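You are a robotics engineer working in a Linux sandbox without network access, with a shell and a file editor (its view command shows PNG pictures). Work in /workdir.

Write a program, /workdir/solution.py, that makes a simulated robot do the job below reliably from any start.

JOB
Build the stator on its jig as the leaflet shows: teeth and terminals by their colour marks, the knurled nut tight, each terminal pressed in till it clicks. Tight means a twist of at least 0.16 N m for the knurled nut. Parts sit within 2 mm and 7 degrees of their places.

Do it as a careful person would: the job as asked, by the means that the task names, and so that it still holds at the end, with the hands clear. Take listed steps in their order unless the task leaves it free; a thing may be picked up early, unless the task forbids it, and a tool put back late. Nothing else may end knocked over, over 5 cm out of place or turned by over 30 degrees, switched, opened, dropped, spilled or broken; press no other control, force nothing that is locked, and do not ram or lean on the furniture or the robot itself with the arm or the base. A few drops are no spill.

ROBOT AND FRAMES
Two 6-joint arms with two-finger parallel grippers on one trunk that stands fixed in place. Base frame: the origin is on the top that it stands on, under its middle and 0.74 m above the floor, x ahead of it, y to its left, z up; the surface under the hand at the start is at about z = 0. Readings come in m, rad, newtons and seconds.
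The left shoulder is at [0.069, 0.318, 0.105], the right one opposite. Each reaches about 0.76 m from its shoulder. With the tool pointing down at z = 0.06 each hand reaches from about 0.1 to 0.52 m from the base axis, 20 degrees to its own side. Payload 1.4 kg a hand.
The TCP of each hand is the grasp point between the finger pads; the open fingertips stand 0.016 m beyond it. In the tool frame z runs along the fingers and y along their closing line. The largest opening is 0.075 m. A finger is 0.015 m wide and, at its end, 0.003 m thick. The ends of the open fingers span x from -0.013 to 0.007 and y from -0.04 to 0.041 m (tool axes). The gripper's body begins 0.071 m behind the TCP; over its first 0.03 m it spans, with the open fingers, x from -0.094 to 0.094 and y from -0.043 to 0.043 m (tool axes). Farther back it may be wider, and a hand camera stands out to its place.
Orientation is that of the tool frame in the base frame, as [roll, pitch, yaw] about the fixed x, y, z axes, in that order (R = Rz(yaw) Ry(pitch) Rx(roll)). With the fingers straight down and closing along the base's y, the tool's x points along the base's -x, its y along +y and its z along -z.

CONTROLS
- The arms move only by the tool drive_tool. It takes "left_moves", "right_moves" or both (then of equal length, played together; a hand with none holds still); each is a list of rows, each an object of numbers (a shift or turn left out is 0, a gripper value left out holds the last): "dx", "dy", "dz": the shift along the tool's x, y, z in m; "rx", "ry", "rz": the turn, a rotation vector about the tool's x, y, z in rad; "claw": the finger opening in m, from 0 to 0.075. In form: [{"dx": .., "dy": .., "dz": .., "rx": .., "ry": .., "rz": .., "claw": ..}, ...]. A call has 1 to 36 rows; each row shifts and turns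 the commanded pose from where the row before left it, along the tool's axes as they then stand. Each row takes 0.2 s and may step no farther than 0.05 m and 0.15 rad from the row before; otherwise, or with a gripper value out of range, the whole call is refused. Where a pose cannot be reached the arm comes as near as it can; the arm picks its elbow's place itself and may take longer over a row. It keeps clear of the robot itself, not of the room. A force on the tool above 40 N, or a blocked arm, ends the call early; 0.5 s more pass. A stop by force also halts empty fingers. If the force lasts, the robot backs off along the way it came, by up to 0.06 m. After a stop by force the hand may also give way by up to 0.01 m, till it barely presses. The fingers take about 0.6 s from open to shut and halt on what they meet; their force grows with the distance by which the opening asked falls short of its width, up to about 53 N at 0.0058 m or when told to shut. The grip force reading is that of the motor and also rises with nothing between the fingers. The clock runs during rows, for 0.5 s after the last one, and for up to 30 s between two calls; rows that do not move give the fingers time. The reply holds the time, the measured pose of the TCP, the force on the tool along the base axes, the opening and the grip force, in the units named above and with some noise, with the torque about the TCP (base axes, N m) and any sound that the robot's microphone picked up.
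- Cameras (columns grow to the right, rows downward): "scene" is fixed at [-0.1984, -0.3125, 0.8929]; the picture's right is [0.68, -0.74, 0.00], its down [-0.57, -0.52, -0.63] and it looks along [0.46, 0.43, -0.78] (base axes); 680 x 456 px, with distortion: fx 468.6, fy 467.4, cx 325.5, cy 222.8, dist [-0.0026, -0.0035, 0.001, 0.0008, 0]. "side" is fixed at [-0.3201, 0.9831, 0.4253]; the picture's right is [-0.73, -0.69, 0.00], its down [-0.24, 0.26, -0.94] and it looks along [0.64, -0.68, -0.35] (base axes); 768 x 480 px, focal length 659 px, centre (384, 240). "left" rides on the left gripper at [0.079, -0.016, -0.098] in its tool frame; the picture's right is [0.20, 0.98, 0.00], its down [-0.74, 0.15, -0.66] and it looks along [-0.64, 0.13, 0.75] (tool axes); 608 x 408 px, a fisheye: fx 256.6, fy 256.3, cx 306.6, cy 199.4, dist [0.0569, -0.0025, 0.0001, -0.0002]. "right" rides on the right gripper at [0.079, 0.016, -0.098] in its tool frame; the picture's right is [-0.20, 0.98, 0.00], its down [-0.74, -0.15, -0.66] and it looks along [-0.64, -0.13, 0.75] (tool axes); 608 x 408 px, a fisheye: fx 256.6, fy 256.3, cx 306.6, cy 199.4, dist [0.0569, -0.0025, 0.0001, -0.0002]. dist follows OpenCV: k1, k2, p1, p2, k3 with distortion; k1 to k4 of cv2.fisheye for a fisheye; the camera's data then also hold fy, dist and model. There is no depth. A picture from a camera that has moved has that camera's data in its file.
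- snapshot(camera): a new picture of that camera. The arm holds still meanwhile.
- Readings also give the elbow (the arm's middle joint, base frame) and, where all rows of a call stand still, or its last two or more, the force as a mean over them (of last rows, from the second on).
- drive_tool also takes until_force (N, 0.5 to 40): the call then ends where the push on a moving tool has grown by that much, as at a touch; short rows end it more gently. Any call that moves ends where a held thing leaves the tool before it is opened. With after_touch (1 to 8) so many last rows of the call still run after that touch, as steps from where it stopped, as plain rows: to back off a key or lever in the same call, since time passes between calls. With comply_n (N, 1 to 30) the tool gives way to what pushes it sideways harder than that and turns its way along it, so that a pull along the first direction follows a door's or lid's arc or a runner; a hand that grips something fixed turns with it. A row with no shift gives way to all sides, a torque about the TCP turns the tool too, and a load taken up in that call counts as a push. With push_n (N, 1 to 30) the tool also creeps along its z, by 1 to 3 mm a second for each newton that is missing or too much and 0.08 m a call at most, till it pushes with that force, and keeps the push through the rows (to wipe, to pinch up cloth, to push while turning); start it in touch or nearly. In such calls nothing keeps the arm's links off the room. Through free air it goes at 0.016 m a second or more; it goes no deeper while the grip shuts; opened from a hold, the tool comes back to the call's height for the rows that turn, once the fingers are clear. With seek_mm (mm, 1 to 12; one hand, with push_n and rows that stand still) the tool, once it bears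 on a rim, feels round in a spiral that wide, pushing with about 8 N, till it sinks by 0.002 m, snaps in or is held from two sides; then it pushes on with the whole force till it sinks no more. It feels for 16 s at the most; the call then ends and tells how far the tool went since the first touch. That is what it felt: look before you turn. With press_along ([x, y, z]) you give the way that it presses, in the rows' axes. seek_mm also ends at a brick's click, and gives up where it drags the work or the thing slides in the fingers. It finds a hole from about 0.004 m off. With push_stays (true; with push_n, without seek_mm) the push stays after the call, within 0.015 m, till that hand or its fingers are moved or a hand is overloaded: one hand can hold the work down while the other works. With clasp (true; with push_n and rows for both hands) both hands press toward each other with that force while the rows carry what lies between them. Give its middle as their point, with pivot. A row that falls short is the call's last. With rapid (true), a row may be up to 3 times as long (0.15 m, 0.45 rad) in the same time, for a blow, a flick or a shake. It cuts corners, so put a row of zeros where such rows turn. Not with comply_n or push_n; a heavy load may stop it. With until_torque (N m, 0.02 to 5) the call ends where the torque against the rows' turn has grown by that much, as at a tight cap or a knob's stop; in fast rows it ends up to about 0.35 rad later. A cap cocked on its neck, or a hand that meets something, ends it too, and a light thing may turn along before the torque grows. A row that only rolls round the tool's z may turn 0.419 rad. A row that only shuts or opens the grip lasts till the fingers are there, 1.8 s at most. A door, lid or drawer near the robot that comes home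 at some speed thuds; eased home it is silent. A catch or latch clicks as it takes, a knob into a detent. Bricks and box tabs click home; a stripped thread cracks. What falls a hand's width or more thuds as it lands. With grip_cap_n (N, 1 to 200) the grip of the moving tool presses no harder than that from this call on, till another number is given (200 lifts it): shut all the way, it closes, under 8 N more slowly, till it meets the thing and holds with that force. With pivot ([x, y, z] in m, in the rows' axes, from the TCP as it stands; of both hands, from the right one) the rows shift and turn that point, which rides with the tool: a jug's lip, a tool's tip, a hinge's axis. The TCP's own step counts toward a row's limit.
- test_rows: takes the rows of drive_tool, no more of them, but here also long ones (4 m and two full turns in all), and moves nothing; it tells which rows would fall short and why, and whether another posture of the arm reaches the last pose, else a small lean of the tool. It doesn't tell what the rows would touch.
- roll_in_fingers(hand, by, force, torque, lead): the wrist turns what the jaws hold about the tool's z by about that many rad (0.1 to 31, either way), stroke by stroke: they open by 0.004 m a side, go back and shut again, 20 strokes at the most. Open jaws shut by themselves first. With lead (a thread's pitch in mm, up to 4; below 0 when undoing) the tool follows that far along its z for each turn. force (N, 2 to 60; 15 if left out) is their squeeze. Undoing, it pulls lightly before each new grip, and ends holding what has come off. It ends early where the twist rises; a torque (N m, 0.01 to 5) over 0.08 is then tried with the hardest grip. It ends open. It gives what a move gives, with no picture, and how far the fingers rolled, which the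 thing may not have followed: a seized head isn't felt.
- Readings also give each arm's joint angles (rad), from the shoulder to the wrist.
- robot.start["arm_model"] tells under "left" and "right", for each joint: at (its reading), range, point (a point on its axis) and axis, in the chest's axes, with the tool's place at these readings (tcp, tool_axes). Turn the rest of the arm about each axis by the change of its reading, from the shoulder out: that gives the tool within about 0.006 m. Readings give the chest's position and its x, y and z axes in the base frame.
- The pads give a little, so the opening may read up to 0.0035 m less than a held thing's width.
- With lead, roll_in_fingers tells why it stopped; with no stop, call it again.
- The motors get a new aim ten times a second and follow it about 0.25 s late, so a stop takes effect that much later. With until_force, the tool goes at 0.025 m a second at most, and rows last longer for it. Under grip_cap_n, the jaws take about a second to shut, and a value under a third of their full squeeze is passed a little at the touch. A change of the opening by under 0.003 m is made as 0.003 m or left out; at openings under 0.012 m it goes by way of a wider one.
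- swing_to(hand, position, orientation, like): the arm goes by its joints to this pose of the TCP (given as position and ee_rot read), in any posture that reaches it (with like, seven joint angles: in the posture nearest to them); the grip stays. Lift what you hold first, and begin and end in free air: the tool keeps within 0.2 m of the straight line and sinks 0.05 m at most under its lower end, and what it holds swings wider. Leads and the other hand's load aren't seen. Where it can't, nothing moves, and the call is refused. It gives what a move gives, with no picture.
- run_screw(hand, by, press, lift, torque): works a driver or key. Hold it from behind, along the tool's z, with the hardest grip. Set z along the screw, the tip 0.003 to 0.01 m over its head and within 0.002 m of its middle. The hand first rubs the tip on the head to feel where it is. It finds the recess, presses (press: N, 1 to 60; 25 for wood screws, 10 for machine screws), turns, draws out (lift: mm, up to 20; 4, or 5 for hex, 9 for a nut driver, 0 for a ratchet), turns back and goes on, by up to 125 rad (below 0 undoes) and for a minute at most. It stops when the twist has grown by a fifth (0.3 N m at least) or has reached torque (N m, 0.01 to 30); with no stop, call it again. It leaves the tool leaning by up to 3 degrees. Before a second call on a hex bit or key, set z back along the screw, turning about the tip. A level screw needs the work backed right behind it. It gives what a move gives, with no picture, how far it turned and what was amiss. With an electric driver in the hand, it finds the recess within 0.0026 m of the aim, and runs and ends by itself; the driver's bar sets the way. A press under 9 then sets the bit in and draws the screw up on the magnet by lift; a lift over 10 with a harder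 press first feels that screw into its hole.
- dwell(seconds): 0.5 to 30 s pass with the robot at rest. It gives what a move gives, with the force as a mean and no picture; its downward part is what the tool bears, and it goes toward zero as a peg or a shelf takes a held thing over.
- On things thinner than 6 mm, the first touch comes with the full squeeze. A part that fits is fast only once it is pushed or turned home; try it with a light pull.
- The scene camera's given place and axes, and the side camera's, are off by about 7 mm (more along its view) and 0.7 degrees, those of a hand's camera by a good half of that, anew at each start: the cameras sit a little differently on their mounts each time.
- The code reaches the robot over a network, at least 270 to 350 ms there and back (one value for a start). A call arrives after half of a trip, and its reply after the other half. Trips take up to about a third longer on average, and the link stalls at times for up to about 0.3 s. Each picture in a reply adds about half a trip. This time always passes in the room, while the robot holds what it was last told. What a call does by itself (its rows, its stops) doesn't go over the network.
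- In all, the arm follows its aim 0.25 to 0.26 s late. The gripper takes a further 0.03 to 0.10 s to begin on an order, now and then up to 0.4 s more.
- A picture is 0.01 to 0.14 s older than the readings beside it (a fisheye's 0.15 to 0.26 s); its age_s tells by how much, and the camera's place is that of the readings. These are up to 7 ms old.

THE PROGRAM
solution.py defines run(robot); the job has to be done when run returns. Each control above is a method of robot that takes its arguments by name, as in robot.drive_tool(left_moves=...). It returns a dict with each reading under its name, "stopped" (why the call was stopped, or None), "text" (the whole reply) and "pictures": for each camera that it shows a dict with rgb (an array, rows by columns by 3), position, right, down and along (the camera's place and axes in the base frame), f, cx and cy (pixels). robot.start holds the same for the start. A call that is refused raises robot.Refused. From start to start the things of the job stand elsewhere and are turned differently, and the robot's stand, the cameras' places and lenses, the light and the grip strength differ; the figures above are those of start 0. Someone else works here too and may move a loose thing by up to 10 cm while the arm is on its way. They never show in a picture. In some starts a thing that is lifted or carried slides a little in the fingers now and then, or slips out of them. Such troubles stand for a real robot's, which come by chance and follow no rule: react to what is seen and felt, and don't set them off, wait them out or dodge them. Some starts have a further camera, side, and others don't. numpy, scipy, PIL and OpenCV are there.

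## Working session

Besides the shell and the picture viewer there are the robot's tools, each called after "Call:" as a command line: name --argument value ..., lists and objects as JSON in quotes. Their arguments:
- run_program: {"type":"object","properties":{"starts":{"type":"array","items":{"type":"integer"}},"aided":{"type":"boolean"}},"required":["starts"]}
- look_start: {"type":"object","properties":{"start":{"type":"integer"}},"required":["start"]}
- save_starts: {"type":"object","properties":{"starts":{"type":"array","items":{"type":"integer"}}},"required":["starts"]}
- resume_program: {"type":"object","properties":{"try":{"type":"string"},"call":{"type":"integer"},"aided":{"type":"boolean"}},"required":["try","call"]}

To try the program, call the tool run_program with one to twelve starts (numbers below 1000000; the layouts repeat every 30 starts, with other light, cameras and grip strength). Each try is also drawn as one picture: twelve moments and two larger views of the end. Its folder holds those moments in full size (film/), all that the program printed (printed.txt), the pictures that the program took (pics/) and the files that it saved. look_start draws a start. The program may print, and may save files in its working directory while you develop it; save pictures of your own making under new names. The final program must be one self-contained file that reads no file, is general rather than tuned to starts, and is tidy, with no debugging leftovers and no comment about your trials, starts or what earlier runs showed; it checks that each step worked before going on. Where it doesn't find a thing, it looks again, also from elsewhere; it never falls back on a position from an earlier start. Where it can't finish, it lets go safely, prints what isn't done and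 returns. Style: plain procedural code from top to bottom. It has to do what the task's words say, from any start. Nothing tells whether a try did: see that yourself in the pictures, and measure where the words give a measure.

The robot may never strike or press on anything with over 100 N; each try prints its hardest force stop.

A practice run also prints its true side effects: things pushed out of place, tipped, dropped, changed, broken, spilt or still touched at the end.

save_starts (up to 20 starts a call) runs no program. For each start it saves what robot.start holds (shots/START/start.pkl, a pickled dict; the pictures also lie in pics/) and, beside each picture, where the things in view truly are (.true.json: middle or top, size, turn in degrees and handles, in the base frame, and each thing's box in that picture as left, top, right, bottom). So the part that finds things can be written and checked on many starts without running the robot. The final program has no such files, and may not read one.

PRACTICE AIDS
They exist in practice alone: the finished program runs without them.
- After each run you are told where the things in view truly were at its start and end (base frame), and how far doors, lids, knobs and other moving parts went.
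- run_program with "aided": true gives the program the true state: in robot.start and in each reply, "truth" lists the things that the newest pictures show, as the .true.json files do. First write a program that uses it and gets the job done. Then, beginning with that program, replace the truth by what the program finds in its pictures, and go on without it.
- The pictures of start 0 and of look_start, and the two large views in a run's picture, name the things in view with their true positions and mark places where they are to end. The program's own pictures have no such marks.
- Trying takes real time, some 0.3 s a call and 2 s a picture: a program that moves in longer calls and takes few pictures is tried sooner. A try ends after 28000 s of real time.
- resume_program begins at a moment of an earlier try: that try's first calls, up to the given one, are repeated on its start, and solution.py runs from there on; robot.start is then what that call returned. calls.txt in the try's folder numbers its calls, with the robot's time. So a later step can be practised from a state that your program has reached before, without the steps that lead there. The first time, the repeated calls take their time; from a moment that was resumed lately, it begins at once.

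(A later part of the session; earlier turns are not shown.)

```bash
cd /workdir; cat src/k_nut.py src/l_job.py src/g_survey.py
```

```text
# ---------------------------------------------------------------- tightening the nut

STROKE = 1.7    # how far the hand turns to either side
NUT_OPENING = 0.04
NUT_HOLD = pinch(shift(z=0.0204)[None], [8], 0.0105, 0.0292)[0]['tool']


def round_nut(hand, seat, angle):
    """The tool's pose at the nut, turned clockwise by this angle from its middle position."""
    return shift(*seat[:3, 3]) @ rz(np.arctan2(*(inv(foot(hand)) @ seat)[[1, 0], 3]) - angle) @ NUT_HOLD


def board_error():
    """How far the board lies from its place, and how far it is turned."""
    off = untwist(inv(JIG['pose'] @ BOARD_PLACE) @ part_named('board')['pose'])
    return norm(off[:2]), off[5]


def swivel(robot, hand, angle, **options):
    """Turn the hand about the nut to this angle."""
    arm = ARM[hand]
    angles = np.linspace(arm['swivel'], angle, 2 + int(abs(angle - arm['swivel']) / 0.12))[1:]
    arm['swivel'] = angle
    return drive(robot, hand, joints_for(hand, round_nut(hand, arm['seat'], angles)), **options)


def hover_over_nut(robot, hand, angle):
    """Bring the open hand over the nut and measure the board."""
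    go_to(robot, hand, shift(z=HOVER) @ round_nut(hand, part_named('board')['pose'] @ NUT_SEAT, angle), NUT_OPENING)
    ARM[hand].update(seat=regard_board(hand, look(robot, hand), 0.001)[1] @ NUT_SEAT, swivel=angle)


def grip_nut(robot, hand, angle):
    """Take the nut with the hand at this angle. Gives how high it stands over its seat."""
    arm, nut = ARM[hand], part_named('nut')
    if angle == arm['swivel']:
        glide(robot, hand, round_nut(hand, arm['seat'], angle), speed=0.04)
    else:
        swivel(robot, hand, angle)
    view = look(robot, hand)
    seat = regard_board(hand, view)[1] @ NUT_SEAT
    over = inv(part_named('board')['pose'] @ NUT_SEAT) @ nut['pose']
    seen, support = fit(nut['model'], seat @ shift(z=over[2, 3]), [view], [0.0005, 0.0005, 0.002, 0, 0, 0])
    dbg('nut', support, mm(inv(seat) @ seen))
    if support < 0.15:
        lose(nut)
        raise Mishap('the nut is not on its stud')
    height = (inv(seat) @ seen)[2, 3]
    nut['pose'], arm['seat'] = part_named('board')['pose'] @ NUT_SEAT @ shift(z=height), seen @ shift(z=-height)
    home_in(robot, hand, round_nut(hand, arm['seat'], angle), 1.2 * MM)
    set_opening(robot, hand, 0.0)
    arm.update(holds=nut, grip=inv(here(hand)) @ arm['seat'] @ shift(z=height))
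    return height


def release_nut(robot, hand):
    drive(robot, hand, ARM[hand]['aim'][None], touching=True)
    drive(robot, hand, ARM[hand]['joints'][None], touching=True)
    ARM[hand]['holds'] = None
    set_opening(robot, hand, NUT_OPENING)


def turned_since(angle):
    """How far the board has gone clockwise since it had this turn."""
    return np.angle(np.exp(1j * (angle - board_error()[1])))


def run_down(robot, hand):
    """Screw the nut down to just short of its seat, and take it anew. A push keeps the loose mandrel from turning along."""
    nut, before = part_named('nut'), board_error()[1]
    for _ in range(24):
        height = grip_nut(robot, hand, -STROKE)
        to_go = max(THREAD / PITCH * 2 * np.pi - 0.4 - nut['turned'], (height - 1.5 * MM) / PITCH * 2 * np.pi)
        if to_go < 0.01 or (turned_since(before) > 0.15 and height < 1.5 * MM):
            return
        before, stroke = board_error()[1], min(to_go, 2 * STROKE)
        swivel(robot, hand, stroke - STROKE, touching=True, push=15.0)
        nut['turned'] += stroke
        release_nut(robot, hand)
    raise Mishap("the nut doesn't run down")


def draw_up(robot, hand):
    """Turn the gripped nut on under a firm push, till the mandrel's friction on the jig has given way and the board has followed
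    for a good while. That takes 0.0085 N m for each newton that the mandrel bears. False if the stroke ends first."""
    before = board_error()[1]
    for angle in np.linspace(-STROKE, STROKE, 4)[1:]:
        reply = swivel(robot, hand, angle, touching=True, push=31.0)
        regard_board(hand, look(robot, hand))
        dbg('   draw', angle, reply[hand + '_ft_force'], reply[hand + '_moment'][2], mm(inv(round_nut(hand, ARM[hand]['seat'], angle)) @ here(hand)))
        if turned_since(before) > 0.5:
            return reply[hand + '_ft_force'][2] > 18
    return False


def board_is_true(within):
    """Whether no socket of the board is farther than this from its place."""
    aside, turned = board_error()
    return aside + 0.035 * abs(turned) < within


def true_board(robot, hand):
    """With the tight nut in the fingers, turn and shift the board to its place, easing the mandrel's weight off the jig. Then let go."""
    arm = ARM[hand]
    drive(robot, hand, arm['aim'][None], touching=True)
    swivel(robot, hand, np.clip(arm['swivel'] + board_error()[1], -STROKE, STROKE), touching=True)
    for _ in range(6):
        place, seen = regard_board(hand, look(robot, hand))
        if board_is_true(0.7 * MM) or abs(board_error()[1]) > 0.15:
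            break
        off = untwist(inv(seen) @ place) * [1, 1, 0, 0, 0, 1]
        glide(robot, hand, seen @ twist(off) @ inv(seen) @ tool_pose(hand, arm['aim']), speed=0.02, touching=True, push=-2.0)
    release_nut(robot, hand)
    rise(robot, hand)


def nut_hand():
    return 'left' if JIG['pose'][1, 3] > 0 else 'right'


def tighten_nut(robot):
    hand, nut = nut_hand(), part_named('nut')
    hover_over_nut(robot, hand, -STROKE)
    run_down(robot, hand)
    checkpoint('run down')
    nut['tight'] = draw_up(robot, hand)
    if not nut['tight']:
        raise Mishap('the nut is not tight yet')
    true_board(robot, hand)
    checkpoint('tight')


def align_board(robot, within):
    """Look at the board from over the nut, the fingers between the terminals, and set it true by the nut till it is."""
    hand, nut = nut_hand(), part_named('nut')
    for _ in range(4):
        angles = np.linspace(-1.0, 1.0, 21) - board_error()[1] / 2
        postures = joints_for(hand, round_nut(hand, part_named('board')['pose'] @ NUT_SEAT, angles))
        terminals = [t for t in THINGS if t['fitted'] and t['kind'] == 'terminal']
        gaps = clearance(hand, postures, NUT_OPENING, terminals).clip(max=0.004) - 0.001 * np.abs(angles - angles[10])
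        hover_over_nut(robot, hand, angles[np.nanargmax(gaps)])
        dbg('ALIGN', board_error(), np.nanmax(gaps))
        if board_is_true(within):
            break
        grip_nut(robot, hand, ARM[hand]['swivel'])
        true_board(robot, hand)


# ---------------------------------------------------------------- the job

ORDER = ('red tooth', 'yellow tooth', 'blue tooth', 'sleeve', 'mandrel', 'board', 'nut', 'blue terminal', 'yellow terminal', 'red terminal')


def loose(name):
    return [t for t in THINGS if t['name'] == name and not t['fitted']]


def goals_for(thing):
    """The poses in which a thing may end, the way from them to where building in begins, and the step that does it."""
    jig, board, kind = JIG['pose'], part_named('board')['pose'], thing['kind']
    if kind == 'tooth':
        pockets = jig @ rz(POCKET_ANGLES[MARK_COLOURS == thing['colour']]) @ shift(0.039, 0, 0.0154)
        return [goal for goal in pockets if all(norm(pose - goal) > 0.01 for _, pose in built_in())], shift(0.025, 0, 0.025), fit_tooth
    if kind == 'sleeve':
        return jig @ rz(np.pi / 2 + around(2)) @ shift(z=0.024), shift(z=0.064), fit_sleeve
    if kind == 'mandrel':
        return jig @ rz(around(12)) @ shift(z=0.024), shift(z=0.064), fit_mandrel
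    if kind == 'board':
        return [jig @ BOARD_PLACE], shift(z=0.042), fit_board
    if kind == 'nut':
        return board @ spot_on_board(thing) @ rz(around(12)), shift(z=0.025), fit_nut
    return board @ spot_on_board(thing) @ rz(around(24)), BESIDE_SOCKET, fit_terminal


def bring(robot, name):
    """Carry one thing of this name to its place and build it in, or to where it can be taken better."""
    if any(t['pose'] is None and t['near'] is not None for t in THINGS) or all(t['pose'] is None for t in loose(name)):
        search(robot)
    things = [t for t in loose(name) if t['pose'] is not None]
    if not things:
        raise Mishap(f'no {name} is to be seen')
    if things[0]['kind'] == 'terminal' and not things[0]['sure']:
        hand = look_across(robot, things[0])
        if hand:
            inspect(robot, hand, things[0])
        things[0]['sure'] = True
    goals, lead_in, build_in = goals_for(things[0])
    step = plan(things, goals, lead_in)
    if step is None:
        dbg('NO PLAN', name, [middle(t).round(3) for t in things])
        for thing in things:
            lose(thing)
        raise Mishap(f'there is no way to take a {name}')
    hand, thing, goal = step['hand'], step['thing'], step['target']
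    dbg('PLAN', hand, name, middle(thing).round(3), 'up' if is_upright(thing['pose']) else 'lying', int(step['grip'][1]), step['goal'], goal[:3, 3].round(3))
    pick(robot, step)
    if step['goal'] is None:
        put_down(robot, hand, goal)
        return
    go_to(robot, hand, goal @ lead_in @ inv(ARM[hand]['grip']))
    if not build_in(robot, hand, goal):
        raise Mishap(f"the {name} doesn't go in")
    let_go(robot, hand)
    if thing['kind'] in ('nut', 'terminal'):
        goal = part_named('board')['pose'] @ spot_on_board(thing)
    thing.update(pose=goal, fitted=True, turned=0.0)
    if not sits_well(robot, hand, thing):
        lose(thing)
        raise Mishap(f"the {name} doesn't sit in its place")
    checkpoint('fitted ' + name)


def free_hands(robot):
    """After a mishap: lift the hands, and set down what they hold."""
    for hand, arm in ARM.items():
        if arm['holds'] and arm['holds']['fitted']:
            release_nut(robot, hand)
        if here(hand)[2, 3] < OVER_ALL:
            rise(robot, hand)
        if arm['holds']:
            set_aside(robot, hand)


def not_done():
    nut = part_named('nut')
    steps = [name for name in ORDER if loose(name)]
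    if not (nut['fitted'] and nut['tight']):
        steps.insert(sum(name in ORDER[:7] for name in steps), 'tightening')
    return steps


def run_job(robot):
    """Work through the leaflet's steps, planning anew after each mishap."""
    upset, setbacks = False, 0
    while not_done() and setbacks < 12:
        step, left = not_done()[0], sum(not t['fitted'] for t in THINGS) + len(not_done())
        try:
            if upset:
                free_hands(robot)
            if step == 'tightening':
                tighten_nut(robot)
                align_board(robot, 1.5 * MM)
            else:
                bring(robot, step)
            if not not_done():
                align_board(robot, 1.0 * MM)
            upset = False
        except Mishap as mishap:
            print(mishap)
            dbg('MISHAP', mishap)
            upset = True
        setbacks = 0 if sum(not t['fitted'] for t in THINGS) + len(not_done()) < left else setbacks + 1
    for hand in SIDE:
        park(robot, hand)
    print('not done:', not_done())
# ---------------------------------------------------------------- the survey

SWEEP = [(1.1, 0.16, 0.16, 0.0), (0.3, 0.16, 0.16, 0.0), (-0.45, 0.16, 0.16, 0.0), (-1.2, 0.16, 0.16, 0.0),
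         (-1.0, 0.3, 0.21, 0.3), (-0.35, 0.3, 0.21, 0.3), (0.3, 0.3, 0.21, 0.3), (0.95, 0.3, 0.21, 0.3)]


def calibration_postures(hand, jig, count):
    """Postures as unlike one another as can be, from which the hand's camera sees the jig."""
    facing = -SIDE[hand] * np.arctan2(*(inv(foot(hand)) @ jig)[[1, 0], 3])
    q = np.random.default_rng(0).uniform([facing - 0.8, -0.6, 0.5, -0.2, 0.8, -1.9], [facing + 0.8, 1.0, 2.3, 1.46, 2.35, 1.9], (30000, 6))
    tool = forward(hand, q)
    camera = tool @ mount(hand)
    distance = norm(camera[:, :3, 3] - jig[:3, 3], axis=1)
    fair = (camera[:, 2, 3] > 0.5 * distance) & (tool[:, 2, 2] < -0.6) & (tool[:, 2, 3] < 0.3) & (tool[:, 1, 3] * SIDE[hand] > -0.08)
    q, camera, distance = q[fair], camera[fair], distance[fair]
    fair = sample(cv2.erode(open_pixels(hand, 0.075), np.ones((25, 25))), project(apply(inv(camera) @ jig, MARKS))).sum(1) > 10.5
    q, distance = q[fair], distance[fair]
    fair = clearance(hand, q, 0.075, FIXTURES, rough=True, floor=OVER_ALL - 0.02) > 0.02
    q = q[fair][np.argsort(distance[fair])[:120]]
    chosen = list(q[:1])
    while 0 < len(chosen) < count:
        chosen.append(q[norm((q[:, None] - chosen) * [1, 1, 1, 1, 1.3, 0.5], axis=2).min(1).argmax()])
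    return sorted(chosen, key=lambda q: q[5])


def robot_fixtures():
    feet = [body([(rod(42, 0, 110, sides=16), DARK), (box(-45, 30, 102, 0, 8), DARK)], foot(hand)) for hand in SIDE]
    return [body([(rod(55, 0, 600, sides=16), DARK)], np.eye(4))] + feet


def survey(robot):
    """Look over the table with both hand cameras, find the jig and calibrate the arms on it."""
    FIXTURES[:] = robot_fixtures() + [body([(box(465, 700, 900, 0, 450), DARK)], np.eye(4))]
    for hand in SIDE:
        note(robot.start, hand, guided=True)
    for hand in SIDE:
        glide(robot, hand, tool_pose(hand, posture(hand, -ARM[hand]['aim'][0], 0.24, 0.19, 0.2)), speed=0.15, opening=0.075)
    views = []
    park(robot, 'right')
    for hand in SIDE:
        for place in SWEEP:
            travel(robot, hand, posture(hand, *place))
            views.append(look(robot, hand))
    tools = {hand: measure_fingertips(hand, [v for v in views if v['hand'] == hand])[0] for hand in SIDE}
    for view in views:
        view['marks'] = find_marks(view)
    if not any(view['marks'] for view in views):
        return None, views
    jig, _ = calibrate(views, tools)
    for hand in SIDE:
        for goal in calibration_postures(hand, jig, 7):
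            travel(robot, hand, goal)
            views.append(look(robot, hand))
            views[-1]['marks'] = find_marks(views[-1])
        park(robot, hand)
    jig, misfit = calibrate(views, tools)
    balance_colours([develop(view) for view in views], jig)
    print(f'jig at {jig[:2, 3].round(3)}, calibrated to {misfit:.2f} px')
    views = [develop(view) for view in views]
    JIG['pose'], LEAFLET['pose'] = jig, find_leaflet(views, jig)
    FIXTURES[:] = robot_fixtures() + [JIG, FIXTURES[-1] if LEAFLET['pose'] is None else LEAFLET]
    list_things()
    find_things(views, jig[:2, 3], TABLE)
    CRUISE['height'] = OVER_TEETH
    return jig, views
```

```bash
cd /workdir; cat src/e_finding.py
```

```text
# ---------------------------------------------------------------- finding the things

def lying(roll, height, pitch=0.0, anchor=0.03):
    """A long part on its side, turned by roll about its length, with the point at anchor along it over the origin."""
    return shift(z=height) @ ry(np.pi / 2 - pitch) @ rz(roll) @ shift(z=-anchor)


UPRIGHT = np.eye(4)[None]
TOOTH_SIDES = [(0.0, 0.0127), (np.pi, 0.0087), (1.84, 0.0094), (-1.84, 0.0094)]
FALLEN_TOOTH = np.array([lying(roll, height + abs(np.sin(pitch)) * (anchor if pitch > 0 else 0.06 - anchor), pitch, anchor)
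                         for roll, height in TOOTH_SIDES for pitch in (0, 0.3, -0.3) for anchor in (0.005, 0.055)])
FALLEN_TERMINAL = lying(0, 0.006, anchor=0.019)

# how each kind may rest, its turns to try, what gives it away (a spot of its paint or round rims: height, radius), and the least proof
SIGNS = [
    dict(kind='tray', rests=UPRIGHT, turns=np.radians(np.arange(0, 180, 10)), spot=(0.012, 0.06), paint=DARK, unsure=0.006, proof=(0.5, 0.2), sure=0.9),
    dict(kind='holder', rests=UPRIGHT, turns=np.radians(np.arange(0, 180, 10)), spot=(0.015, 0.035), paint=PAPER, unsure=0.012, proof=(0.5, 0.2)),
    dict(kind='board', rests=UPRIGHT, turns=around(36), spot=(0.002, 0.065), paint=GREEN, unsure=0.006, proof=(0.5, 0.1)),
    dict(kind='sleeve', rests=UPRIGHT, turns=around(72)[:36], rims=[(0.03, 0.0527), (0.03, 0.059), (0, 0.059)], proof=(0.5, 0.1)),
    dict(kind='tooth', rests=UPRIGHT, turns=around(24), spot=(0.057, 0.007), guesses=5, proof=(0.55, 0.18)),
    dict(kind='nut', rests=UPRIGHT, turns=np.zeros(1), spot=(0.018, 0.012), paint=BRASS, proof=(0.6, 0.2)),
    dict(kind='tooth', rests=FALLEN_TOOTH, turns=around(36), spot=(0.012, 0.007), guesses=8, proof=(0.55, 0.22)),
    dict(kind='terminal', rests=FALLEN_TERMINAL[None], turns=around(24), spot=(0.006, 0.007), proof=(0.6, 0.22)),
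    dict(kind='tooth', rests=FALLEN_TOOTH, turns=around(36), spot=(0.03, 0.007), guesses=8, proof=(0.55, 0.22)),
    dict(kind='terminal', rests=FALLEN_TERMINAL[None], turns=around(24), spot=(0.023, 0.007), proof=(0.6, 0.22)),
    dict(kind='mandrel', rests=UPRIGHT, turns=np.zeros(1), rims=[(0.051, 0.029), (0, 0.029)], proof=(0.2, 0.15))]
TELLING = np.array([3, 3, 3, 1.5, 1.5, 1, 0.5, 1, 0.1, 1], np.float32)
FLAT = ('tray', 'holder')
CELL = 0.002
SURE = 0.62
TABLE = (0.34, 0.59)    # how far the table is searched, ahead of and beside the jig


def likeness(view):
    """For each material, how much each pixel looks like it (0 to 255)."""
    if 'likeness' not in view:
        image = cv2.GaussianBlur(view['image'], (0, 0), 0.7)
        chroma, level = (image @ np.array([1, np.exp(2j * np.pi / 3), np.exp(-2j * np.pi / 3)], np.complex64)), image.max(2)
        vivid = np.clip((np.abs(chroma) / (level + 20) - 0.1) / 0.18, 0, 1)
        layers = [vivid * np.exp(-(np.angle(chroma * np.exp(-1j * np.radians(hue), dtype=np.complex64)) / np.radians(width)) ** 4)
                  for hue, width in ((0, 13), (47, 12), (220, 35), (20, 17), (36, 11), (140, 40))]
        layers += [(1 - vivid) * np.clip((level - edge) / span, 0, 1) for edge, span in ((135, -45), (100, -30), (60, 30), (170, 25))]
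        view['likeness'] = (255 * np.array(layers)).astype(np.uint8)
    return view['likeness']


def agreement(model, poses, views, mask='open'):
    """For each pose, how well the colours in the pictures match the model's, and how many pixels of it show."""
    matched, shown = np.zeros((2, len(poses)))
    for view in views:
        T = (inv(view['camera']) @ poses).astype(np.float32)
        toward = -np.einsum('nji,nj->ni', T[:, :3, :3], apply(T, model['middle'][None])[:, 0])
        column, row = np.moveaxis(np.clip(project(apply(T, model['dots'].astype(np.float32))) + 0.5, 0, (607, 407)).astype(int), -1, 0)
        weight = model['shows'][(toward @ SIGHT_LINES.T).argmax(1)] * TELLING[model['paint']] * view[mask][row, column]
        weight *= LENS['f'] ** 2 / (toward ** 2).sum(1, keepdims=True)
        matched += (weight * likeness(view)[model['paint'], row, column]).sum(1) / 255
        shown += weight.sum(1)
    return matched / (shown + 20), shown


def from_above(views, cells, z, layer):
    """The mean over the pictures of some layer, laid on a level plane; near pictures count most."""
    total, weights = 0, 2.0
    for view in views:
        points = np.dstack([cells, np.full(cells.shape[:2], z)]).astype(np.float32)
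        if (z, cells.shape) not in view['planes']:
            view['planes'][z, cells.shape] = project(apply(inv(view['camera']).astype(np.float32), points)).astype(np.float32)
        uv = view['planes'][z, cells.shape]
        distance = ((points - view['camera'][:3, 3].astype(np.float32)) ** 2).sum(2)
        weight = cv2.erode(cv2.remap(view['free'], uv, None, cv2.INTER_NEAREST), None) * (distance < 0.3) / distance
        total, weights = total + weight * layer(view, uv), weights + weight
    return total / weights


def slopes(view, uv):
    """Edges as complex numbers that turn twice as fast as they do, so that light-to-dark counts like dark-to-light."""
    grey = cv2.remap(view['image'][..., 1].copy(), uv, None, cv2.INTER_LINEAR)
    slope = cv2.Sobel(grey, -1, 0, 1) + 1j * cv2.Sobel(grey, -1, 1, 0)
    return slope ** 2 / (np.abs(slope) ** 2 + 30 ** 2)


def hints(sign, colour, views, cells):
    """Places where a thing of this kind may be, the likeliest first."""
    if 'rims' in sign:
        offsets = np.tensordot([1, 1j], np.mgrid[-32:33, -32:33], 1) * CELL
        cue = 0
        for z, radius in sign['rims']:
            rim = np.exp(-((np.abs(offsets) - radius) / (1.3 * CELL)) ** 2)
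            rim, edges = rim * np.exp(2j * np.angle(offsets)) / rim.sum(), from_above(views, cells, z, slopes)
            cue = cue + cv2.filter2D(edges.real, -1, rim.real) + cv2.filter2D(edges.imag, -1, rim.imag)
    else:
        (z, radius), cells = sign['spot'], cells[::2, ::2]
        paint = sign.get('paint', colour)
        cue = from_above(views, cells, z, lambda view, uv: cv2.remap(likeness(view)[paint], uv, None, cv2.INTER_LINEAR) / np.float32(255))
        cue, wide = cv2.GaussianBlur(cue, (0, 0), radius / CELL / 4), int(2.2 * radius / CELL + 3)
        cue = cue - cv2.dilate(cv2.erode(cue, np.ones((wide, wide))), np.ones((wide + 8, wide + 8)))
    peaks = (cue >= cv2.dilate(cue, np.ones((5, 5)))) & (cue > 0.04)
    return cells[peaks][np.argsort(-cue[peaks])]


def best_views(views, point, count, mask='open'):
    """The nearest pictures that show a point."""
    patch = point + grid([-0.012, 0.012], [-0.012, 0.012], [0.0])
    showing = [v for v in views if sample(v[mask], pixels(v, patch)).sum() > 2.5 and norm(v['camera'][:3, 3] - point) < 0.6]
    return sorted(showing, key=lambda v: norm(v['camera'][:3, 3] - point))[:count]


def middle(thing):
    return apply(thing['pose'], thing['model']['middle'])


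def gain(model, poses, views):
    """How many pixels each pose explains, less those that speak against it."""
    share, shown = agreement(model, poses, views, 'free')
    return (share - 0.3) * (shown if model['hull'].max() < 0.065 and model['hull'][:, 2].max() > 0.025 else shown > 0)


def polish(model, pose, views, spread):
    """Improve a pose's gain by a narrowing random search."""
    rng, pivot = np.random.default_rng(0), shift(*apply(pose, model['middle']))
    best = np.zeros((1, 6))
    for size in (1.0, 0.7, 0.35):
        tries = np.r_[best, best[rng.integers(len(best), size=100)] + size * rng.standard_normal((100, 6)) * spread]
        poses = pivot @ twist(tries.T) @ inv(pivot) @ pose
        gains = gain(model, poses, views)
        best = tries[np.argsort(-gains)[:5]]
    return poses[gains.argmax()]


def neighbours(thing, reach=0.14):
    return [(t['model'], t['pose']) for t in THINGS if t is not thing and t['pose'] is not None and norm(middle(t) - middle(thing)) < reach]


def is_upright(pose):
    return pose[2, 2] > 0.95


def rivals(thing, views, thorough):
    """Other poses in which a thing looks much the same: turned round, end for end, or on another of its sides."""
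    model, pose = thing['model'], thing['pose']
    about = pose @ shift(*model['middle'] * [1, 1, 1.1 if thing['kind'] == 'terminal' else 1])
    if is_upright(pose):
        turned = about @ rz(around(36)) @ inv(about) @ pose
        shares = agreement(model, turned, views)[0]
        return unlike(turned, shares * (shares > shares[0] - 0.05) * np.r_[9, np.ones(35)], 2 if thing['kind'] in ('tooth', 'board') else 1, model)[1:]
    if thing['kind'] != 'tooth' or not thorough:
        return [] if thing['sure'] else [about @ rx(np.pi) @ inv(about) @ pose]
    centre, heading, pitch = apply(pose, np.array([0, 0, 0.03])), np.arctan2(pose[1, 2], pose[0, 2]), np.arcsin(pose[2, 2])
    places = [(way, shift(*centre[:2]) @ rz(heading + (way < 0) * np.pi)) for way in (1, -1)]
    flat = [place @ lying(roll, ground(centre[:2]) + height) for _, place in places for roll, height in TOOTH_SIDES]
    return flat + [place @ lying(roll, centre[2], way * pitch) for way, place in places for roll, _ in TOOTH_SIDES if abs(pitch) > 0.08]


def settle(thing, views, unsure=0.003, thorough=False):
    """Fit a resting thing, and its rivals, to the pictures. Gives the share of its borders and of its colours that match."""
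    model, others = thing['model'], neighbours(thing)
    lean = 0.004 if is_upright(thing['pose']) else 0.06 if thing['kind'] == 'tooth' else 0.01
    spread = [unsure, unsure, 0.7 * unsure if thorough or lean > 0.05 else 0.0008, lean, lean, 0.1]
    fits = [fit(model, thing['pose'], views, spread, others=others)]
    fits += [fit(model, pose, views, spread, others=others) for pose in rivals(dict(thing, pose=fits[0][0]), views, thorough)]
    shares = agreement(model, np.array([pose for pose, _ in fits]), views, 'free')[0]
    if thorough and len(fits) > 1: dbg('rivals', np.round([f[1] for f in fits], 2), shares.round(2))
    (thing['pose'], support), share = max(zip(fits, shares), key=lambda f: f[0][1] + 0.4 * f[1])
    return support, share


def blot(views, model, pose):
    """Mark the pixels that a known thing covers."""
    for view in views:
        if np.linalg.solve(view['camera'], pose[:, 3])[2] > 0:
            for corners in model['corners']:
                hull = cv2.convexHull(pixels(view, apply(pose, corners)).round().astype(np.int32))
                cv2.fillConvexPoly(view['free'], hull, 0)
                cv2.polylines(view['free'], [hull], True, 0, 2)


def find_things(views, centre, half):
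    """Search a patch of the table, in these pictures, for every thing whose place isn't known."""
    axes = [np.arange(c - h, c + h, CELL) for c, h in zip(centre, half)]
    cells = grid(*axes).reshape(len(axes[0]), -1, 2)
    for view in views:
        view.update(free=view['open'].copy(), planes={})
    blot(views, MARK_SPOTS, JIG['pose'])
    for thing in THINGS:
        if thing['pose'] is not None and thing['kind'] not in FLAT:
            blot(views, thing['model'], thing['pose'])
    for sign in SIGNS:
        for colour in (None, RED, YELLOW, BLUE):
            missing = [t for t in THINGS if t['pose'] is None and (t['kind'], t['colour']) == (sign['kind'], colour)]
            if missing:
                match_hints(sign, missing, hints(sign, colour, views, cells), views)
    for view in views:
        view['planes'] = {}


def unlike(poses, scores, count, model):
    """The best few poses that differ clearly from one another."""
    chosen, corners = [], apply(poses, model['hull'] - model['middle'])
    while len(chosen) < count and scores.max(initial=0) > 0:
        chosen.append(poses[scores.argmax()])
        scores = scores * (norm(corners - corners[scores.argmax()], axis=2).mean(1) > 0.009)
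    return chosen


def has_room(model, pose):
    points = apply(pose, model['outer'])
    return min(gap_to(surroundings(), points[None])[0], points[:, 2].min()) > -0.004


def best_pose_at(sign, thing, place, views):
    """The likeliest pose of a thing at a hinted place and its merit, if the pictures bear it out."""
    model, near = thing['model'], best_views(views, place, 5, 'free')
    lean = 0.1 if len(sign['rests']) > 1 else 0.0
    spread = np.array([sign.get('unsure', 0.003)] * 2 + [lean / 50, lean, lean, 0.15])
    base = 0.0 if sign['kind'] in FLAT else ground(place[:2])
    poses = shift(*place[:2], base) @ compose(rz(sign['turns']), sign['rests'])
    if not lean:
        first = polish(model, poses[gain(model, poses, near[:4]).argmax()], near[:4], spread)
        poses = np.r_[poses, shift(*apply(first, model['middle'])[:2], base) @ rz(sign['turns']) @ shift(*-model['middle'][:2])]
    guesses = np.array([polish(model, pose, near[:4], spread)
                        for pose in unlike(poses, gain(model, poses, near[:4]), sign.get('guesses', 1), model)]).reshape(-1, 4, 4)
    gains = gain(model, guesses, near) * (agreement(model, guesses, near, 'free')[0] > 0.9 * sign['proof'][0])
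    best = (0.0, None)
    for pose in unlike(guesses, gains * (gains > 0.55 * gains.max(initial=0)), 4, model):
        guess = dict(thing, pose=pose)
        support, share = settle(guess, near, sign.get('unsure', 0.003))
        apart = has_room(model, guess['pose'])
        TRACE.append((thing['name'], middle(guess), share, support, apart, len(near), np.degrees(np.arctan2(*guess['pose'][[1, 0], 0]))))
        if share > sign['proof'][0] and support > sign['proof'][1] and apart and support + 0.4 * share > best[0]:
            best = (support + 0.4 * share, guess['pose'])
    return best


def ground(xy):
    """The height of the table, or of the flat thing on it, at a point."""
    flats = [JIG] + [t for t in THINGS if t['kind'] in FLAT and t['pose'] is not None]
    return max(0.0, *(1 - first_hit(t['model'], apply(inv(t['pose']), np.r_[xy, 1.0]), -t['pose'][2:3, :3])[1][0] for t in flats))


def match_hints(sign, missing, places, views):
    """Give the missing things of one kind their poses: the sure ones at once, the doubtful ones by merit."""
    def accept(merit, pose):
        thing = missing.pop(0)
        thing.update(merit=merit, pose=pose)
        blot(views if thing['kind'] not in FLAT else [], thing['model'], pose)

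    height, findings = (sign.get('rims') or [sign.get('spot')])[0][0], []
    places = [np.r_[xy, max(height, ground(xy) + 0.005)] for xy in places[:40]]
    for place in [p for p in places if gap_to(FIXTURES, p[None, None])[0] > 0][:3 * len(missing) + 5]:
        findings.append(best_pose_at(sign, missing[0], place, views))
        if findings[-1][0] > sign.get('sure', SURE):
            accept(*findings.pop())
        if not missing:
            return
    for merit, pose in sorted(findings, key=lambda finding: -finding[0]):
        if missing and merit and has_room(missing[0]['model'], pose):
            accept(merit, pose)


def find_leaflet(views, jig):
    """The leaflet stands behind the jig and leans back: its pose, from its white lower edge."""
    xs, ys = np.arange(0.38, 0.66, 0.003), jig[1, 3] + np.arange(-0.4, 0.4, 0.003)
    cells = grid(xs, ys).reshape(len(xs), -1, 2)
    for view in views:
        view.update(free=view['open'], planes={})
    white = from_above(views, cells, 0.004, lambda view, uv: cv2.remap(likeness(view)[PAPER], uv, None, cv2.INTER_LINEAR) / 255)
    tries = grid(np.arange(0.42, 0.6, 0.003), jig[1, 3] + np.arange(-0.15, 0.15, 0.006), np.radians(np.arange(-16, 17, 2)))
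    poses = shift(tries[:, 0], tries[:, 1]) @ rz(tries[:, 2])
    sheet = grid([0.004, 0.01], np.linspace(-0.205, 0.205, 30), [0.0])
    beside = np.r_[sheet * [-1, 1, 1], np.tile(grid([0.004, 0.01], [-0.225, -0.218, 0.218, 0.225], [0.0]), (2, 1))]
    inside, outside = (sample(white, ((apply(poses, p)[..., :2] - cells[0, 0]) / 0.003)[..., ::-1]).sum(1) for p in (sheet, beside))
    return poses[(inside - outside).argmax()] if (inside - outside).max() > 15 else None


def list_things():
    def add(kind, colour, model, count=1):
        name = kind if colour is None else f'{COLOUR_NAMES[colour]} {kind}'
        THINGS.extend(dict(name=name, kind=kind, colour=colour, model=model, pose=None, near=None, merit=0.0, sure=False, fitted=False, tight=False, turned=0.0, failures=0, shunned=[]) for _ in range(count))

    for colour in (RED, YELLOW, BLUE):
        add('tooth', colour, tooth(colour), 4)
        add('terminal', colour, terminal(colour))
    for kind, model in (('sleeve', sleeve()), ('mandrel', mandrel()), ('board', board()), ('nut', nut())):
        add(kind, None, model)
    add('tray', None, part([(box(-54.5, 54.5, 68.6, 0, 12), DARK)], 3 * MM), 2)
    add('holder', None, part([(box(-20, 20, 55, 0, 15), PAPER)], 2 * MM))


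SPOTS = [(rod(4.5, 24, 24.4, x / MM, y / MM, 16), colour) for (x, y, _), colour in zip(MARKS, MARK_COLOURS)]
MARK_SPOTS = shape(SPOTS)
JIG = dict(model=shape([(box(-84, 84, 84, 0, 10), STEEL), (rod(72, 10, 24, sides=48), METAL)], 3 * MM), pose=None)
LEAFLET = dict(model=shape([([(x, y, z) for x, z in ((0, 0), (95, 305), (200, 0)) for y in (-216, 216)], PAPER)], 10 * MM), pose=None)
TRACE = []
```

```bash
cd /workdir; cat src/c_vision.py src/d_calibration.py
```

```text
# ---------------------------------------------------------------- pictures

LENS = {}
ERROR = {hand: np.zeros(17) for hand in SIDE}    # joint offsets, camera mount, shift and lean of the arm's foot
WHITE = {hand: np.ones(3, np.float32) for hand in SIDE}


def project(X):
    r = np.hypot(X[..., 0], X[..., 1]) + 1e-12
    angle = np.arctan2(r, X[..., 2])
    k, a2 = LENS['dist'], angle * angle
    scale = angle * (1 + a2 * (k[0] + a2 * (k[1] + a2 * (k[2] + a2 * k[3])))) / r
    return np.stack([LENS['f'] * X[..., 0] * scale + LENS['cx'], LENS['fy'] * X[..., 1] * scale + LENS['cy']], -1)


def unproject(uv):
    x, y = (uv[..., 0] - LENS['cx']) / LENS['f'], (uv[..., 1] - LENS['cy']) / LENS['fy']
    k, bent = LENS['dist'], np.hypot(x, y) + 1e-12
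    angle = bent
    for _ in range(8):
        a2 = angle * angle
        angle = bent / (1 + a2 * (k[0] + a2 * (k[1] + a2 * (k[2] + a2 * k[3]))))
    return np.stack([x / bent * np.sin(angle), y / bent * np.sin(angle), np.cos(angle)], -1)


def mount(hand, error=None):
    """The hand camera in the tool frame."""
    s = SIDE[hand]
    T = shift(0.0787, -0.0162 * s, -0.0979)
    axes = np.array([[0.2027 * s, 0.9792, 0], [-0.739, 0.153 * s, -0.656], [-0.6425, 0.133 * s, 0.7545]])
    T[:3, :3] = Rotation.from_matrix(axes.T).as_matrix()
    return T @ twist((ERROR[hand] if error is None else error)[6:12])


def foot_error(hand, error):
    return foot(hand) @ twist([*error[12:17], 0]) @ inv(foot(hand))


def tool_pose(hand, q, error=None):
    """Where the tool truly is at these joint readings."""
    error = ERROR[hand] if error is None else error
    return foot_error(hand, error) @ forward(hand, q + error[:6])


def joints_for(hand, T):
    """The joint readings at which the tool truly has this pose."""
    return inverse(hand, inv(foot_error(hand, ERROR[hand])) @ T) - ERROR[hand][:6]


def pixels(view, points):
    return project(apply(inv(view['camera']), points))


def sample(image, uv, how=cv2.INTER_LINEAR):
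    flat = np.resize(uv.reshape(-1, 2).astype(np.float32), (uv.size // 2048 + 1, 1024, 2))
    values = cv2.remap(image, flat, None, how, borderMode=cv2.BORDER_CONSTANT)
    return values.reshape(-1, *image.shape[2:])[:uv.size // 2].reshape(uv.shape[:-1] + image.shape[2:])


# ---------------------------------------------------------------- fitting a shape to the edges in pictures

def edge_channels():
    """For each pair of materials, the colour direction in which their border shows; zero where only brightness tells."""
    chroma = TINT - TINT.mean(1, keepdims=True)
    W = chroma[:, None] - chroma[None]
    off_copper = unit(np.cross([1, 1, 1], TINT[COPPER]))
    for a in (RED, YELLOW):
        for b in (COPPER, BRASS):
            W[a, b] = off_copper * np.sign(off_copper @ W[a, b])
            W[b, a] = -W[a, b]
    W[YELLOW, BRASS], W[BRASS, YELLOW] = TINT[YELLOW] - TINT[BRASS], TINT[BRASS] - TINT[YELLOW]
    W[DARK, METAL], W[DARK, BACKGROUND], W[METAL, DARK] = -1, -1, 1
    return unit(W)


CHANNEL = edge_channels()
PIXEL_STEP = 0.25


def outline(model, eye):
    """The visible borders of a shape: points, outward directions, lengths and the materials on both sides."""
    points, along, left, right = model['edges'].transpose(1, 0, 2)
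    rays = points - eye
    rim = ((rays * left).sum(1) < 0) != ((rays * right).sum(1) < 0)
    points, along, rays = points[rim], along[rim], rays[rim]
    out = np.cross(along, unit(rays))
    length = norm(out, axis=1)
    out = unit(out) * np.sign((out * (left + right)[rim]).sum(1))[:, None]
    nudge = out * norm(rays, axis=1)[:, None]
    inside, outside = first_hit(model, eye, rays - 0.0002 * nudge)[0], first_hit(model, eye, rays + 0.0016 * nudge)[0]
    inner, outer = model['material'][inside], model['material'][outside]
    keep = (inside == model['owner'][rim]) & (inner != outer)
    return points[keep], out[keep], length[keep], inner[keep], outer[keep]


def edge_profiles(model, pose, view, spread, pivot, others, slip=0.0):
    """Edge strength across each visible border, and how the border moves with a change of pose about the pivot."""
    to_camera = inv(view['camera']) @ pose
    points, out, length, inner, outer = outline(model, inv(to_camera)[:3, 3])
    X = apply(to_camera, points)
    uv = project(X)
    seen = sample(view['open'], uv) > 0.99
    for other, place in others:
        T = inv(place) @ view['camera']
        seen[seen] = first_hit(other, T[:3, 3], (X[seen] + 0.5 * MM * out[seen] @ to_camera[:3, :3].T) @ T[:3, :3].T)[1] > 0.995
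    if seen.sum() < 8:
        return None
    X, uv, out, length = X[seen], uv[seen], out[seen] @ to_camera[:3, :3].T, length[seen]
    across = unit(project(X + 1e-4 * out) - uv)
    pull = np.stack([((project(X + 1e-5 * e) - uv) * across).sum(1) / 1e-5 for e in np.eye(3)], 1)
    frame = inv(view['camera']) @ pivot
    pull, arm = pull @ frame[:3, :3], (X - frame[:3, 3]) @ frame[:3, :3]
    J = np.c_[pull, np.cross(arm, pull)]
    reach = np.ceil(np.clip(2.5 * norm(J * spread, axis=1).max(), 3, 40))
    offsets = np.arange(-reach - 1, reach + 1.01, PIXEL_STEP)
    colour = sample(view['image'], (uv + slip)[:, None] + offsets[:, None] * across[:, None], cv2.INTER_CUBIC)
    change, channel = colour[:, :-8] - colour[:, 8:], CHANNEL[inner[seen], outer[seen]]
    strength = np.where(channel.any(1)[:, None], np.maximum(np.einsum('nsk,nk->ns', change, channel), 0), np.abs(change.mean(2)))
    weight = np.minimum(length * LENS['f'] / norm(X, axis=1), 4.0)
    return dict(J=J, strength=strength, offsets=offsets[4:-4], weight=weight, uv=uv, across=across)


def edge_score(p, moves, blur, most):
    """The edge strength under the borders, for each of several moves of them (in pixels, across each border)."""
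    every = slice(None, None, 1 + len(p['J']) // most)
    soft = cv2.GaussianBlur(np.tanh(p['strength'][every] / 25).astype(np.float32), (25, 1), blur / PIXEL_STEP)
    index = np.clip((moves[0] @ moves[1][every].T - p['offsets'][0]) / PIXEL_STEP + 0.5, 0, soft.shape[1] - 1)
    return soft[np.arange(len(soft)), index.astype(int)] @ p['weight'][every] * every.step


def coarse_step(profiles, spread, room):
    """The change of pose that lays the borders on the strongest edges, by a narrowing random search."""
    rng = np.random.default_rng(0)
    best, size = np.zeros((1, 6)), 1.2
    for blur in (1.5, 1.0, 0.6, 0.4):
        tries = np.r_[best, best[rng.integers(len(best), size=500)] + size * rng.standard_normal((500, 6))]
        score = -0.004 * ((tries + room) ** 2).sum(1) * sum(p['weight'].sum() for p in profiles)
        score += sum(edge_score(p, (tries * spread, p['J']), blur, 500 // len(profiles)) for p in profiles)
        best, size = tries[np.argsort(-score)[:12]], size * 0.4
    return best[0] * spread


def best_slip(p):
    """The small shift in the picture that makes up for that camera's own error."""
    tries = grid(*[np.arange(-2.5, 2.6, 0.5)] * 2)
    return tries[(edge_score(p, (tries, p['across']), 0.6, 200) - 0.004 * p['weight'].sum() * (tries ** 2).sum(1)).argmax()]


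def nearest_edges(p, width):
    """For each border point, the offset of the best edge near it and the trust in that edge."""
    strength, rows = p['strength'], np.arange(len(p['J']))
    peak = (strength[:, 1:-1] >= strength[:, :-2]) & (strength[:, 1:-1] > strength[:, 2:])
    i = (strength[:, 1:-1] * peak * np.exp(-0.5 * (p['offsets'][1:-1] / width) ** 2)).argmax(1) + 1
    a, b, c = strength[rows, i - 1], strength[rows, i], strength[rows, i + 1]
    offset = p['offsets'][i] + PIXEL_STEP * np.clip(0.5 * (a - c) / np.minimum(a - 2 * b + c, -1e-6), -1, 1)
    return offset, np.clip((b * peak[rows, i - 1] - 4) / 16, 0, 1) / (1 + (offset / (0.6 * width)) ** 2)


def fit(model, pose, views, spread, pivot=None, others=(), search=2):
    """Fit a pose to the pictures. spread: how unsure it is along and about the pivot's axes.
    Gives the pose and the share of its borders that lie on an edge."""
    pivot = shift(*apply(pose, model['skin']).mean(0)) if pivot is None else pivot
    spread, total, slips = np.array(spread, float) + 1e-7, np.zeros(6), np.zeros((len(views), 2))
    stiffness = 1e9 if len(views) == 1 else 2.0
    for stage in ['search'] * search + ['slip'] * (len(views) > 1) + [1.2, 0.8]:
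        place = pivot @ twist(total) @ inv(pivot) @ pose
        unsure = spread * (0.4 if total.any() else 1.0) * (stage == 'search')
        profiles = [edge_profiles(model, place, v, unsure, pivot @ shift(*total[:3]), others, slip) for v, slip in zip(views, slips)]
        profiles, seen = [p for p in profiles if p], [i for i, p in enumerate(profiles) if p]
        if not profiles:
            return pose, 0.0
        if stage == 'search':
            total = total + coarse_step(profiles, unsure, total / spread)
        elif stage == 'slip':
            slips[seen] = [best_slip(p) for p in profiles]
        else:
            found = [nearest_edges(p, stage) for p in profiles]
            firm, now = np.r_[1 / spread ** 2, np.full(2 * len(seen), stiffness)], np.r_[total, slips[seen].ravel()]
            A = np.c_[np.concatenate([p['J'] for p in profiles]), block_diag(*[p['across'] for p in profiles])]
            offset, trust, weight = np.concatenate([(*f, p['weight']) for f, p in zip(found, profiles)], axis=1)
            step = np.zeros(len(now))
            for _ in range(3):
                w = trust * weight / (1 + ((offset - A @ step) / stage) ** 2)
                step = np.linalg.solve(A.T @ (A * w[:, None]) + np.diag(firm), A.T @ (w * offset) - firm * now)
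            total, slips[seen] = (now + step)[:6], (now + step)[6:].reshape(-1, 2)
    return pivot @ twist(total) @ inv(pivot) @ pose, trust @ weight / weight.sum()


# ---------------------------------------------------------------- the jig, and the arms' errors measured on it

JIG_TOP = 0.024
POCKET_ANGLES = np.radians(15 + 30 * np.arange(12))
MARK_COLOURS = np.array([YELLOW, BLUE, BLUE, RED, RED, YELLOW] * 2)
MARKS = 0.065 * np.c_[np.cos(POCKET_ANGLES), np.sin(POCKET_ANGLES), np.zeros(12)] + [0, 0, JIG_TOP + 0.4 * MM]
TIP = [(6.7, 0, 15.7), (6.7, 2.8, 15.7), (-4.1, 0, 15.7), (-4.1, 2.8, 15.7), (-31.4, 0, -14), (-31.4, 2.8, -14), (7, 0, -14), (7, 7.8, -14)]
ROOT = [(8, 0, -14), (8, 8, -14), (-32, 0, -14), (-32, 4, -14), (8, 0, -62), (8, 24, -48), (8, 24, -62), (-75, 0, -55), (-75, 20, -55)]


def fingers(opening, parts=(TIP, ROOT)):
    return [(np.array(part) * [1, s, 1] + [0, s * opening / MM / 2, 0], DARK) for part in parts for s in (1, -1)]


def open_pixels(hand, opening):
    """1 where the camera looks past its own gripper."""
    mask = np.zeros((408, 608), np.uint8)
    cv2.circle(mask, (round(LENS['cx']), round(LENS['cy'])), 296, 1, -1)
    mask[:2], mask[:, :2], mask[:, -2:], mask[292:] = 0, 0, 0, 0
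    for corners, _ in fingers(opening):
        points = np.concatenate([corners + (np.roll(corners, k, 0) - corners) * share for k in range(1, 5) for share in (0, 0.5)])
        cv2.fillConvexPoly(mask, cv2.convexHull(project(apply(inv(mount(hand)), points * MM)).round().astype(np.int32)), 0)
    return cv2.erode(mask, np.ones((5, 5), np.uint8)).astype(np.float32)


def develop(view):
    """Bring a picture up to date with the calibration: true camera pose, colour balance, mask."""
    view['tool'] = tool_pose(view['hand'], view['joints'])
    view['camera'] = view['tool'] @ mount(view['hand'])
    view['image'] = view['rgb'].astype(np.float32) * WHITE[view['hand']]
    view['open'] = open_pixels(view['hand'], view['opening'])
    view['free'] = view['open']
    view.pop('likeness', None)
    return view


def make_view(hand, picture, opening):
    LENS.update({key: float(picture[key]) for key in ('f', 'fy', 'cx', 'cy')}, dist=[float(k) for k in picture['dist']])
    camera = shift(*picture['position'])
    camera[:3, :3] = Rotation.from_matrix(np.array([picture['right'], picture['down'], picture['along']]).T).as_matrix()
    joints = inverse(hand, camera @ inv(mount(hand, np.zeros(17))))
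    return develop(dict(hand=hand, rgb=picture['rgb'], joints=joints, opening=opening))


def on_plane(view, uv, z):
    eye, rays = view['camera'][:3, 3], unproject(uv) @ view['camera'][:3, :3].T
    return eye + rays * ((z - eye[2]) / np.minimum(rays[..., 2], -1e-3))[..., None]


def colour_spots(image):
    """Small round spots of red, yellow or blue: colour, column, row."""
    r, g, b = np.moveaxis(image, -1, 0) / (image.max(-1) + 15)
    spots = []
    for colour, level in enumerate((r - np.maximum(g, b) - abs(g - b), np.minimum(r, g) - b - abs(r - g) / 2, (b - r) / 2)):
        _, labels, stats, _ = cv2.connectedComponentsWithStats((level > 0.14).astype(np.uint8))
        for label, (x, y, w, h, area) in enumerate(stats):
            if 6 < area < 700 and area > 0.5 * w * h and 1 < x < 606 - w and 1 < y < 406 - h:
                rows, columns = np.mgrid[y - 2:y + h + 2, x - 2:x + w + 2]
                patch = level[rows, columns]
                weight = np.clip(1.6 * patch / np.percentile(patch[labels[rows, columns] == label], 80) - 0.3, 0, 1)
                spots.append((colour, np.average(columns, weights=weight), np.average(rows, weights=weight)))
    return np.array(spots).reshape(-1, 3)


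def find_marks(view):
    """The jig's ring of colour marks in a picture: the jig's pose to the camera, which marks show, and where."""
    spots = colour_spots(view['image'])
    points = on_plane(view, spots[:, 1:], JIG_TOP)
    pairs = (spots[:, :1] == MARK_COLOURS) & (norm(points - view['camera'][:3, 3], axis=1) < 0.7)[:, None]
    if pairs.sum() < 8:
        return None
    guesses = []
    for heading in np.radians([0, -15, 15, -30, 30]):
        middles = (points[:, None] - apply(rz(heading), MARKS))[pairs]
        votes = np.exp(-((middles[:, None] - middles) ** 2).sum(-1) / 0.009 ** 2).sum(1)
        guesses += [(v - abs(heading), shift(*m) @ rz(heading)) for v, m in zip(votes, middles)]
    for _, guess in sorted(guesses, key=lambda g: -g[0])[:12:3]:
        jig = inv(view['camera']) @ guess
        scale = LENS['f'] / norm(jig[:3, 3])
        for tolerance in (0.013 * scale, 0.007 * scale, 2.0, 0.7):
            gaps = norm(project(apply(jig, MARKS))[:, None] - spots[:, 1:], axis=2) + 1e3 * (MARK_COLOURS[:, None] != spots[:, 0])
            shown, uv = gaps.min(1) < tolerance, spots[gaps.argmin(1), 1:]
            if shown.sum() < (5 if tolerance > 2 else 8):
                break
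            step = least_squares(lambda x: np.r_[(project(apply(jig @ twist(x), MARKS)) - uv)[shown].ravel(), x[3:] * tolerance],
                                 np.zeros(6), loss='soft_l1', f_scale=0.1 * tolerance)
            jig = jig @ twist(step.x)
        else:
            if (view['camera'] @ jig)[2, 2] > 0.98 and np.std(step.fun) < 0.16:
                return dict(jig=jig, shown=shown, uv=uv)
    return None


def measure_fingertips(hand, views):
    """Where the tool frame lies to the camera, from the outline of the open fingers."""
    camera = mount(hand, np.zeros(17))
    rows, columns = np.mgrid[:408, :608]
    tips = (unproject(np.dstack([columns, rows])) @ camera[:3, :3].T @ [0.090, 0, 0.072] > 0).astype(np.float32)
    backlit = np.sort([v['image'] for v in views], axis=0)[-2]
    view = dict(camera=camera, image=backlit, open=tips)
    pose, support = fit(shape(fingers(views[0]['opening'], [TIP])), np.eye(4), [view], [0.003, 0.003, 0.006, 0.005, 0.005, 0.008], camera)
    return inv(camera) @ pose, support


def calibrate(views, tools):
    """Find both arms' errors and the jig's pose from the pictures of its marks."""
    seen = {hand: [v for v in views if v['hand'] == hand and v.get('marks')] for hand in SIDE}
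    firmness = np.r_[[10, 15, 20, 6, 8, 8], [60] * 3, [50] * 3, [60] * 3, [30, 20]]
    pads = np.array([[0, 0.0375, 0.01], [0, -0.0375, 0.01]])

    def misfit(x):
        jig, parts = shift(x[0], x[1]) @ rz(x[2]), []
        for hand, error in zip(SIDE, x[3:].reshape(2, -1)):
            parts += [error * firmness, 3000 * (apply(inv(mount(hand, error)), pads) - apply(tools[hand], pads))]
            if seen[hand]:
                cameras = tool_pose(hand, np.array([v['joints'] for v in seen[hand]]), error) @ mount(hand, error)
                gaps = project(apply(inv(cameras) @ jig, MARKS)) - [v['marks']['uv'] for v in seen[hand]]
                parts.append(gaps[np.array([v['marks']['shown'] for v in seen[hand]])])
        return np.concatenate([p.ravel() for p in parts])

    guesses = np.array([v['camera'] @ v['marks']['jig'] for hand in SIDE for v in seen[hand]])
    first = np.r_[np.median(guesses[:, :2, 3], axis=0), np.median(np.arctan2(guesses[:, 1, 0], guesses[:, 0, 0])), np.zeros(34)]
    result = least_squares(misfit, first, loss='soft_l1', max_nfev=25)
    ERROR.update(zip(SIDE, result.x[3:].reshape(2, -1)))
    return shift(*result.x[:2]) @ rz(result.x[2]), float(np.sqrt(np.mean(result.fun ** 2)))


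def balance_colours(views, jig):
    """Scale each camera's colours so that the table comes out a neutral grey."""
    table = apply(jig, grid(np.linspace(-0.15, 0.18, 20), np.linspace(-0.5, 0.5, 50), [0.0]))
    for hand in SIDE:
        shades = []
        for view in views:
            if view['hand'] == hand:
                uv = pixels(view, table)
                shades.append(sample(view['rgb'], uv)[sample(view['open'], uv) > 0.99])
        WHITE[hand] = (140 / np.median(np.concatenate(shades), axis=0)).astype(np.float32)
```

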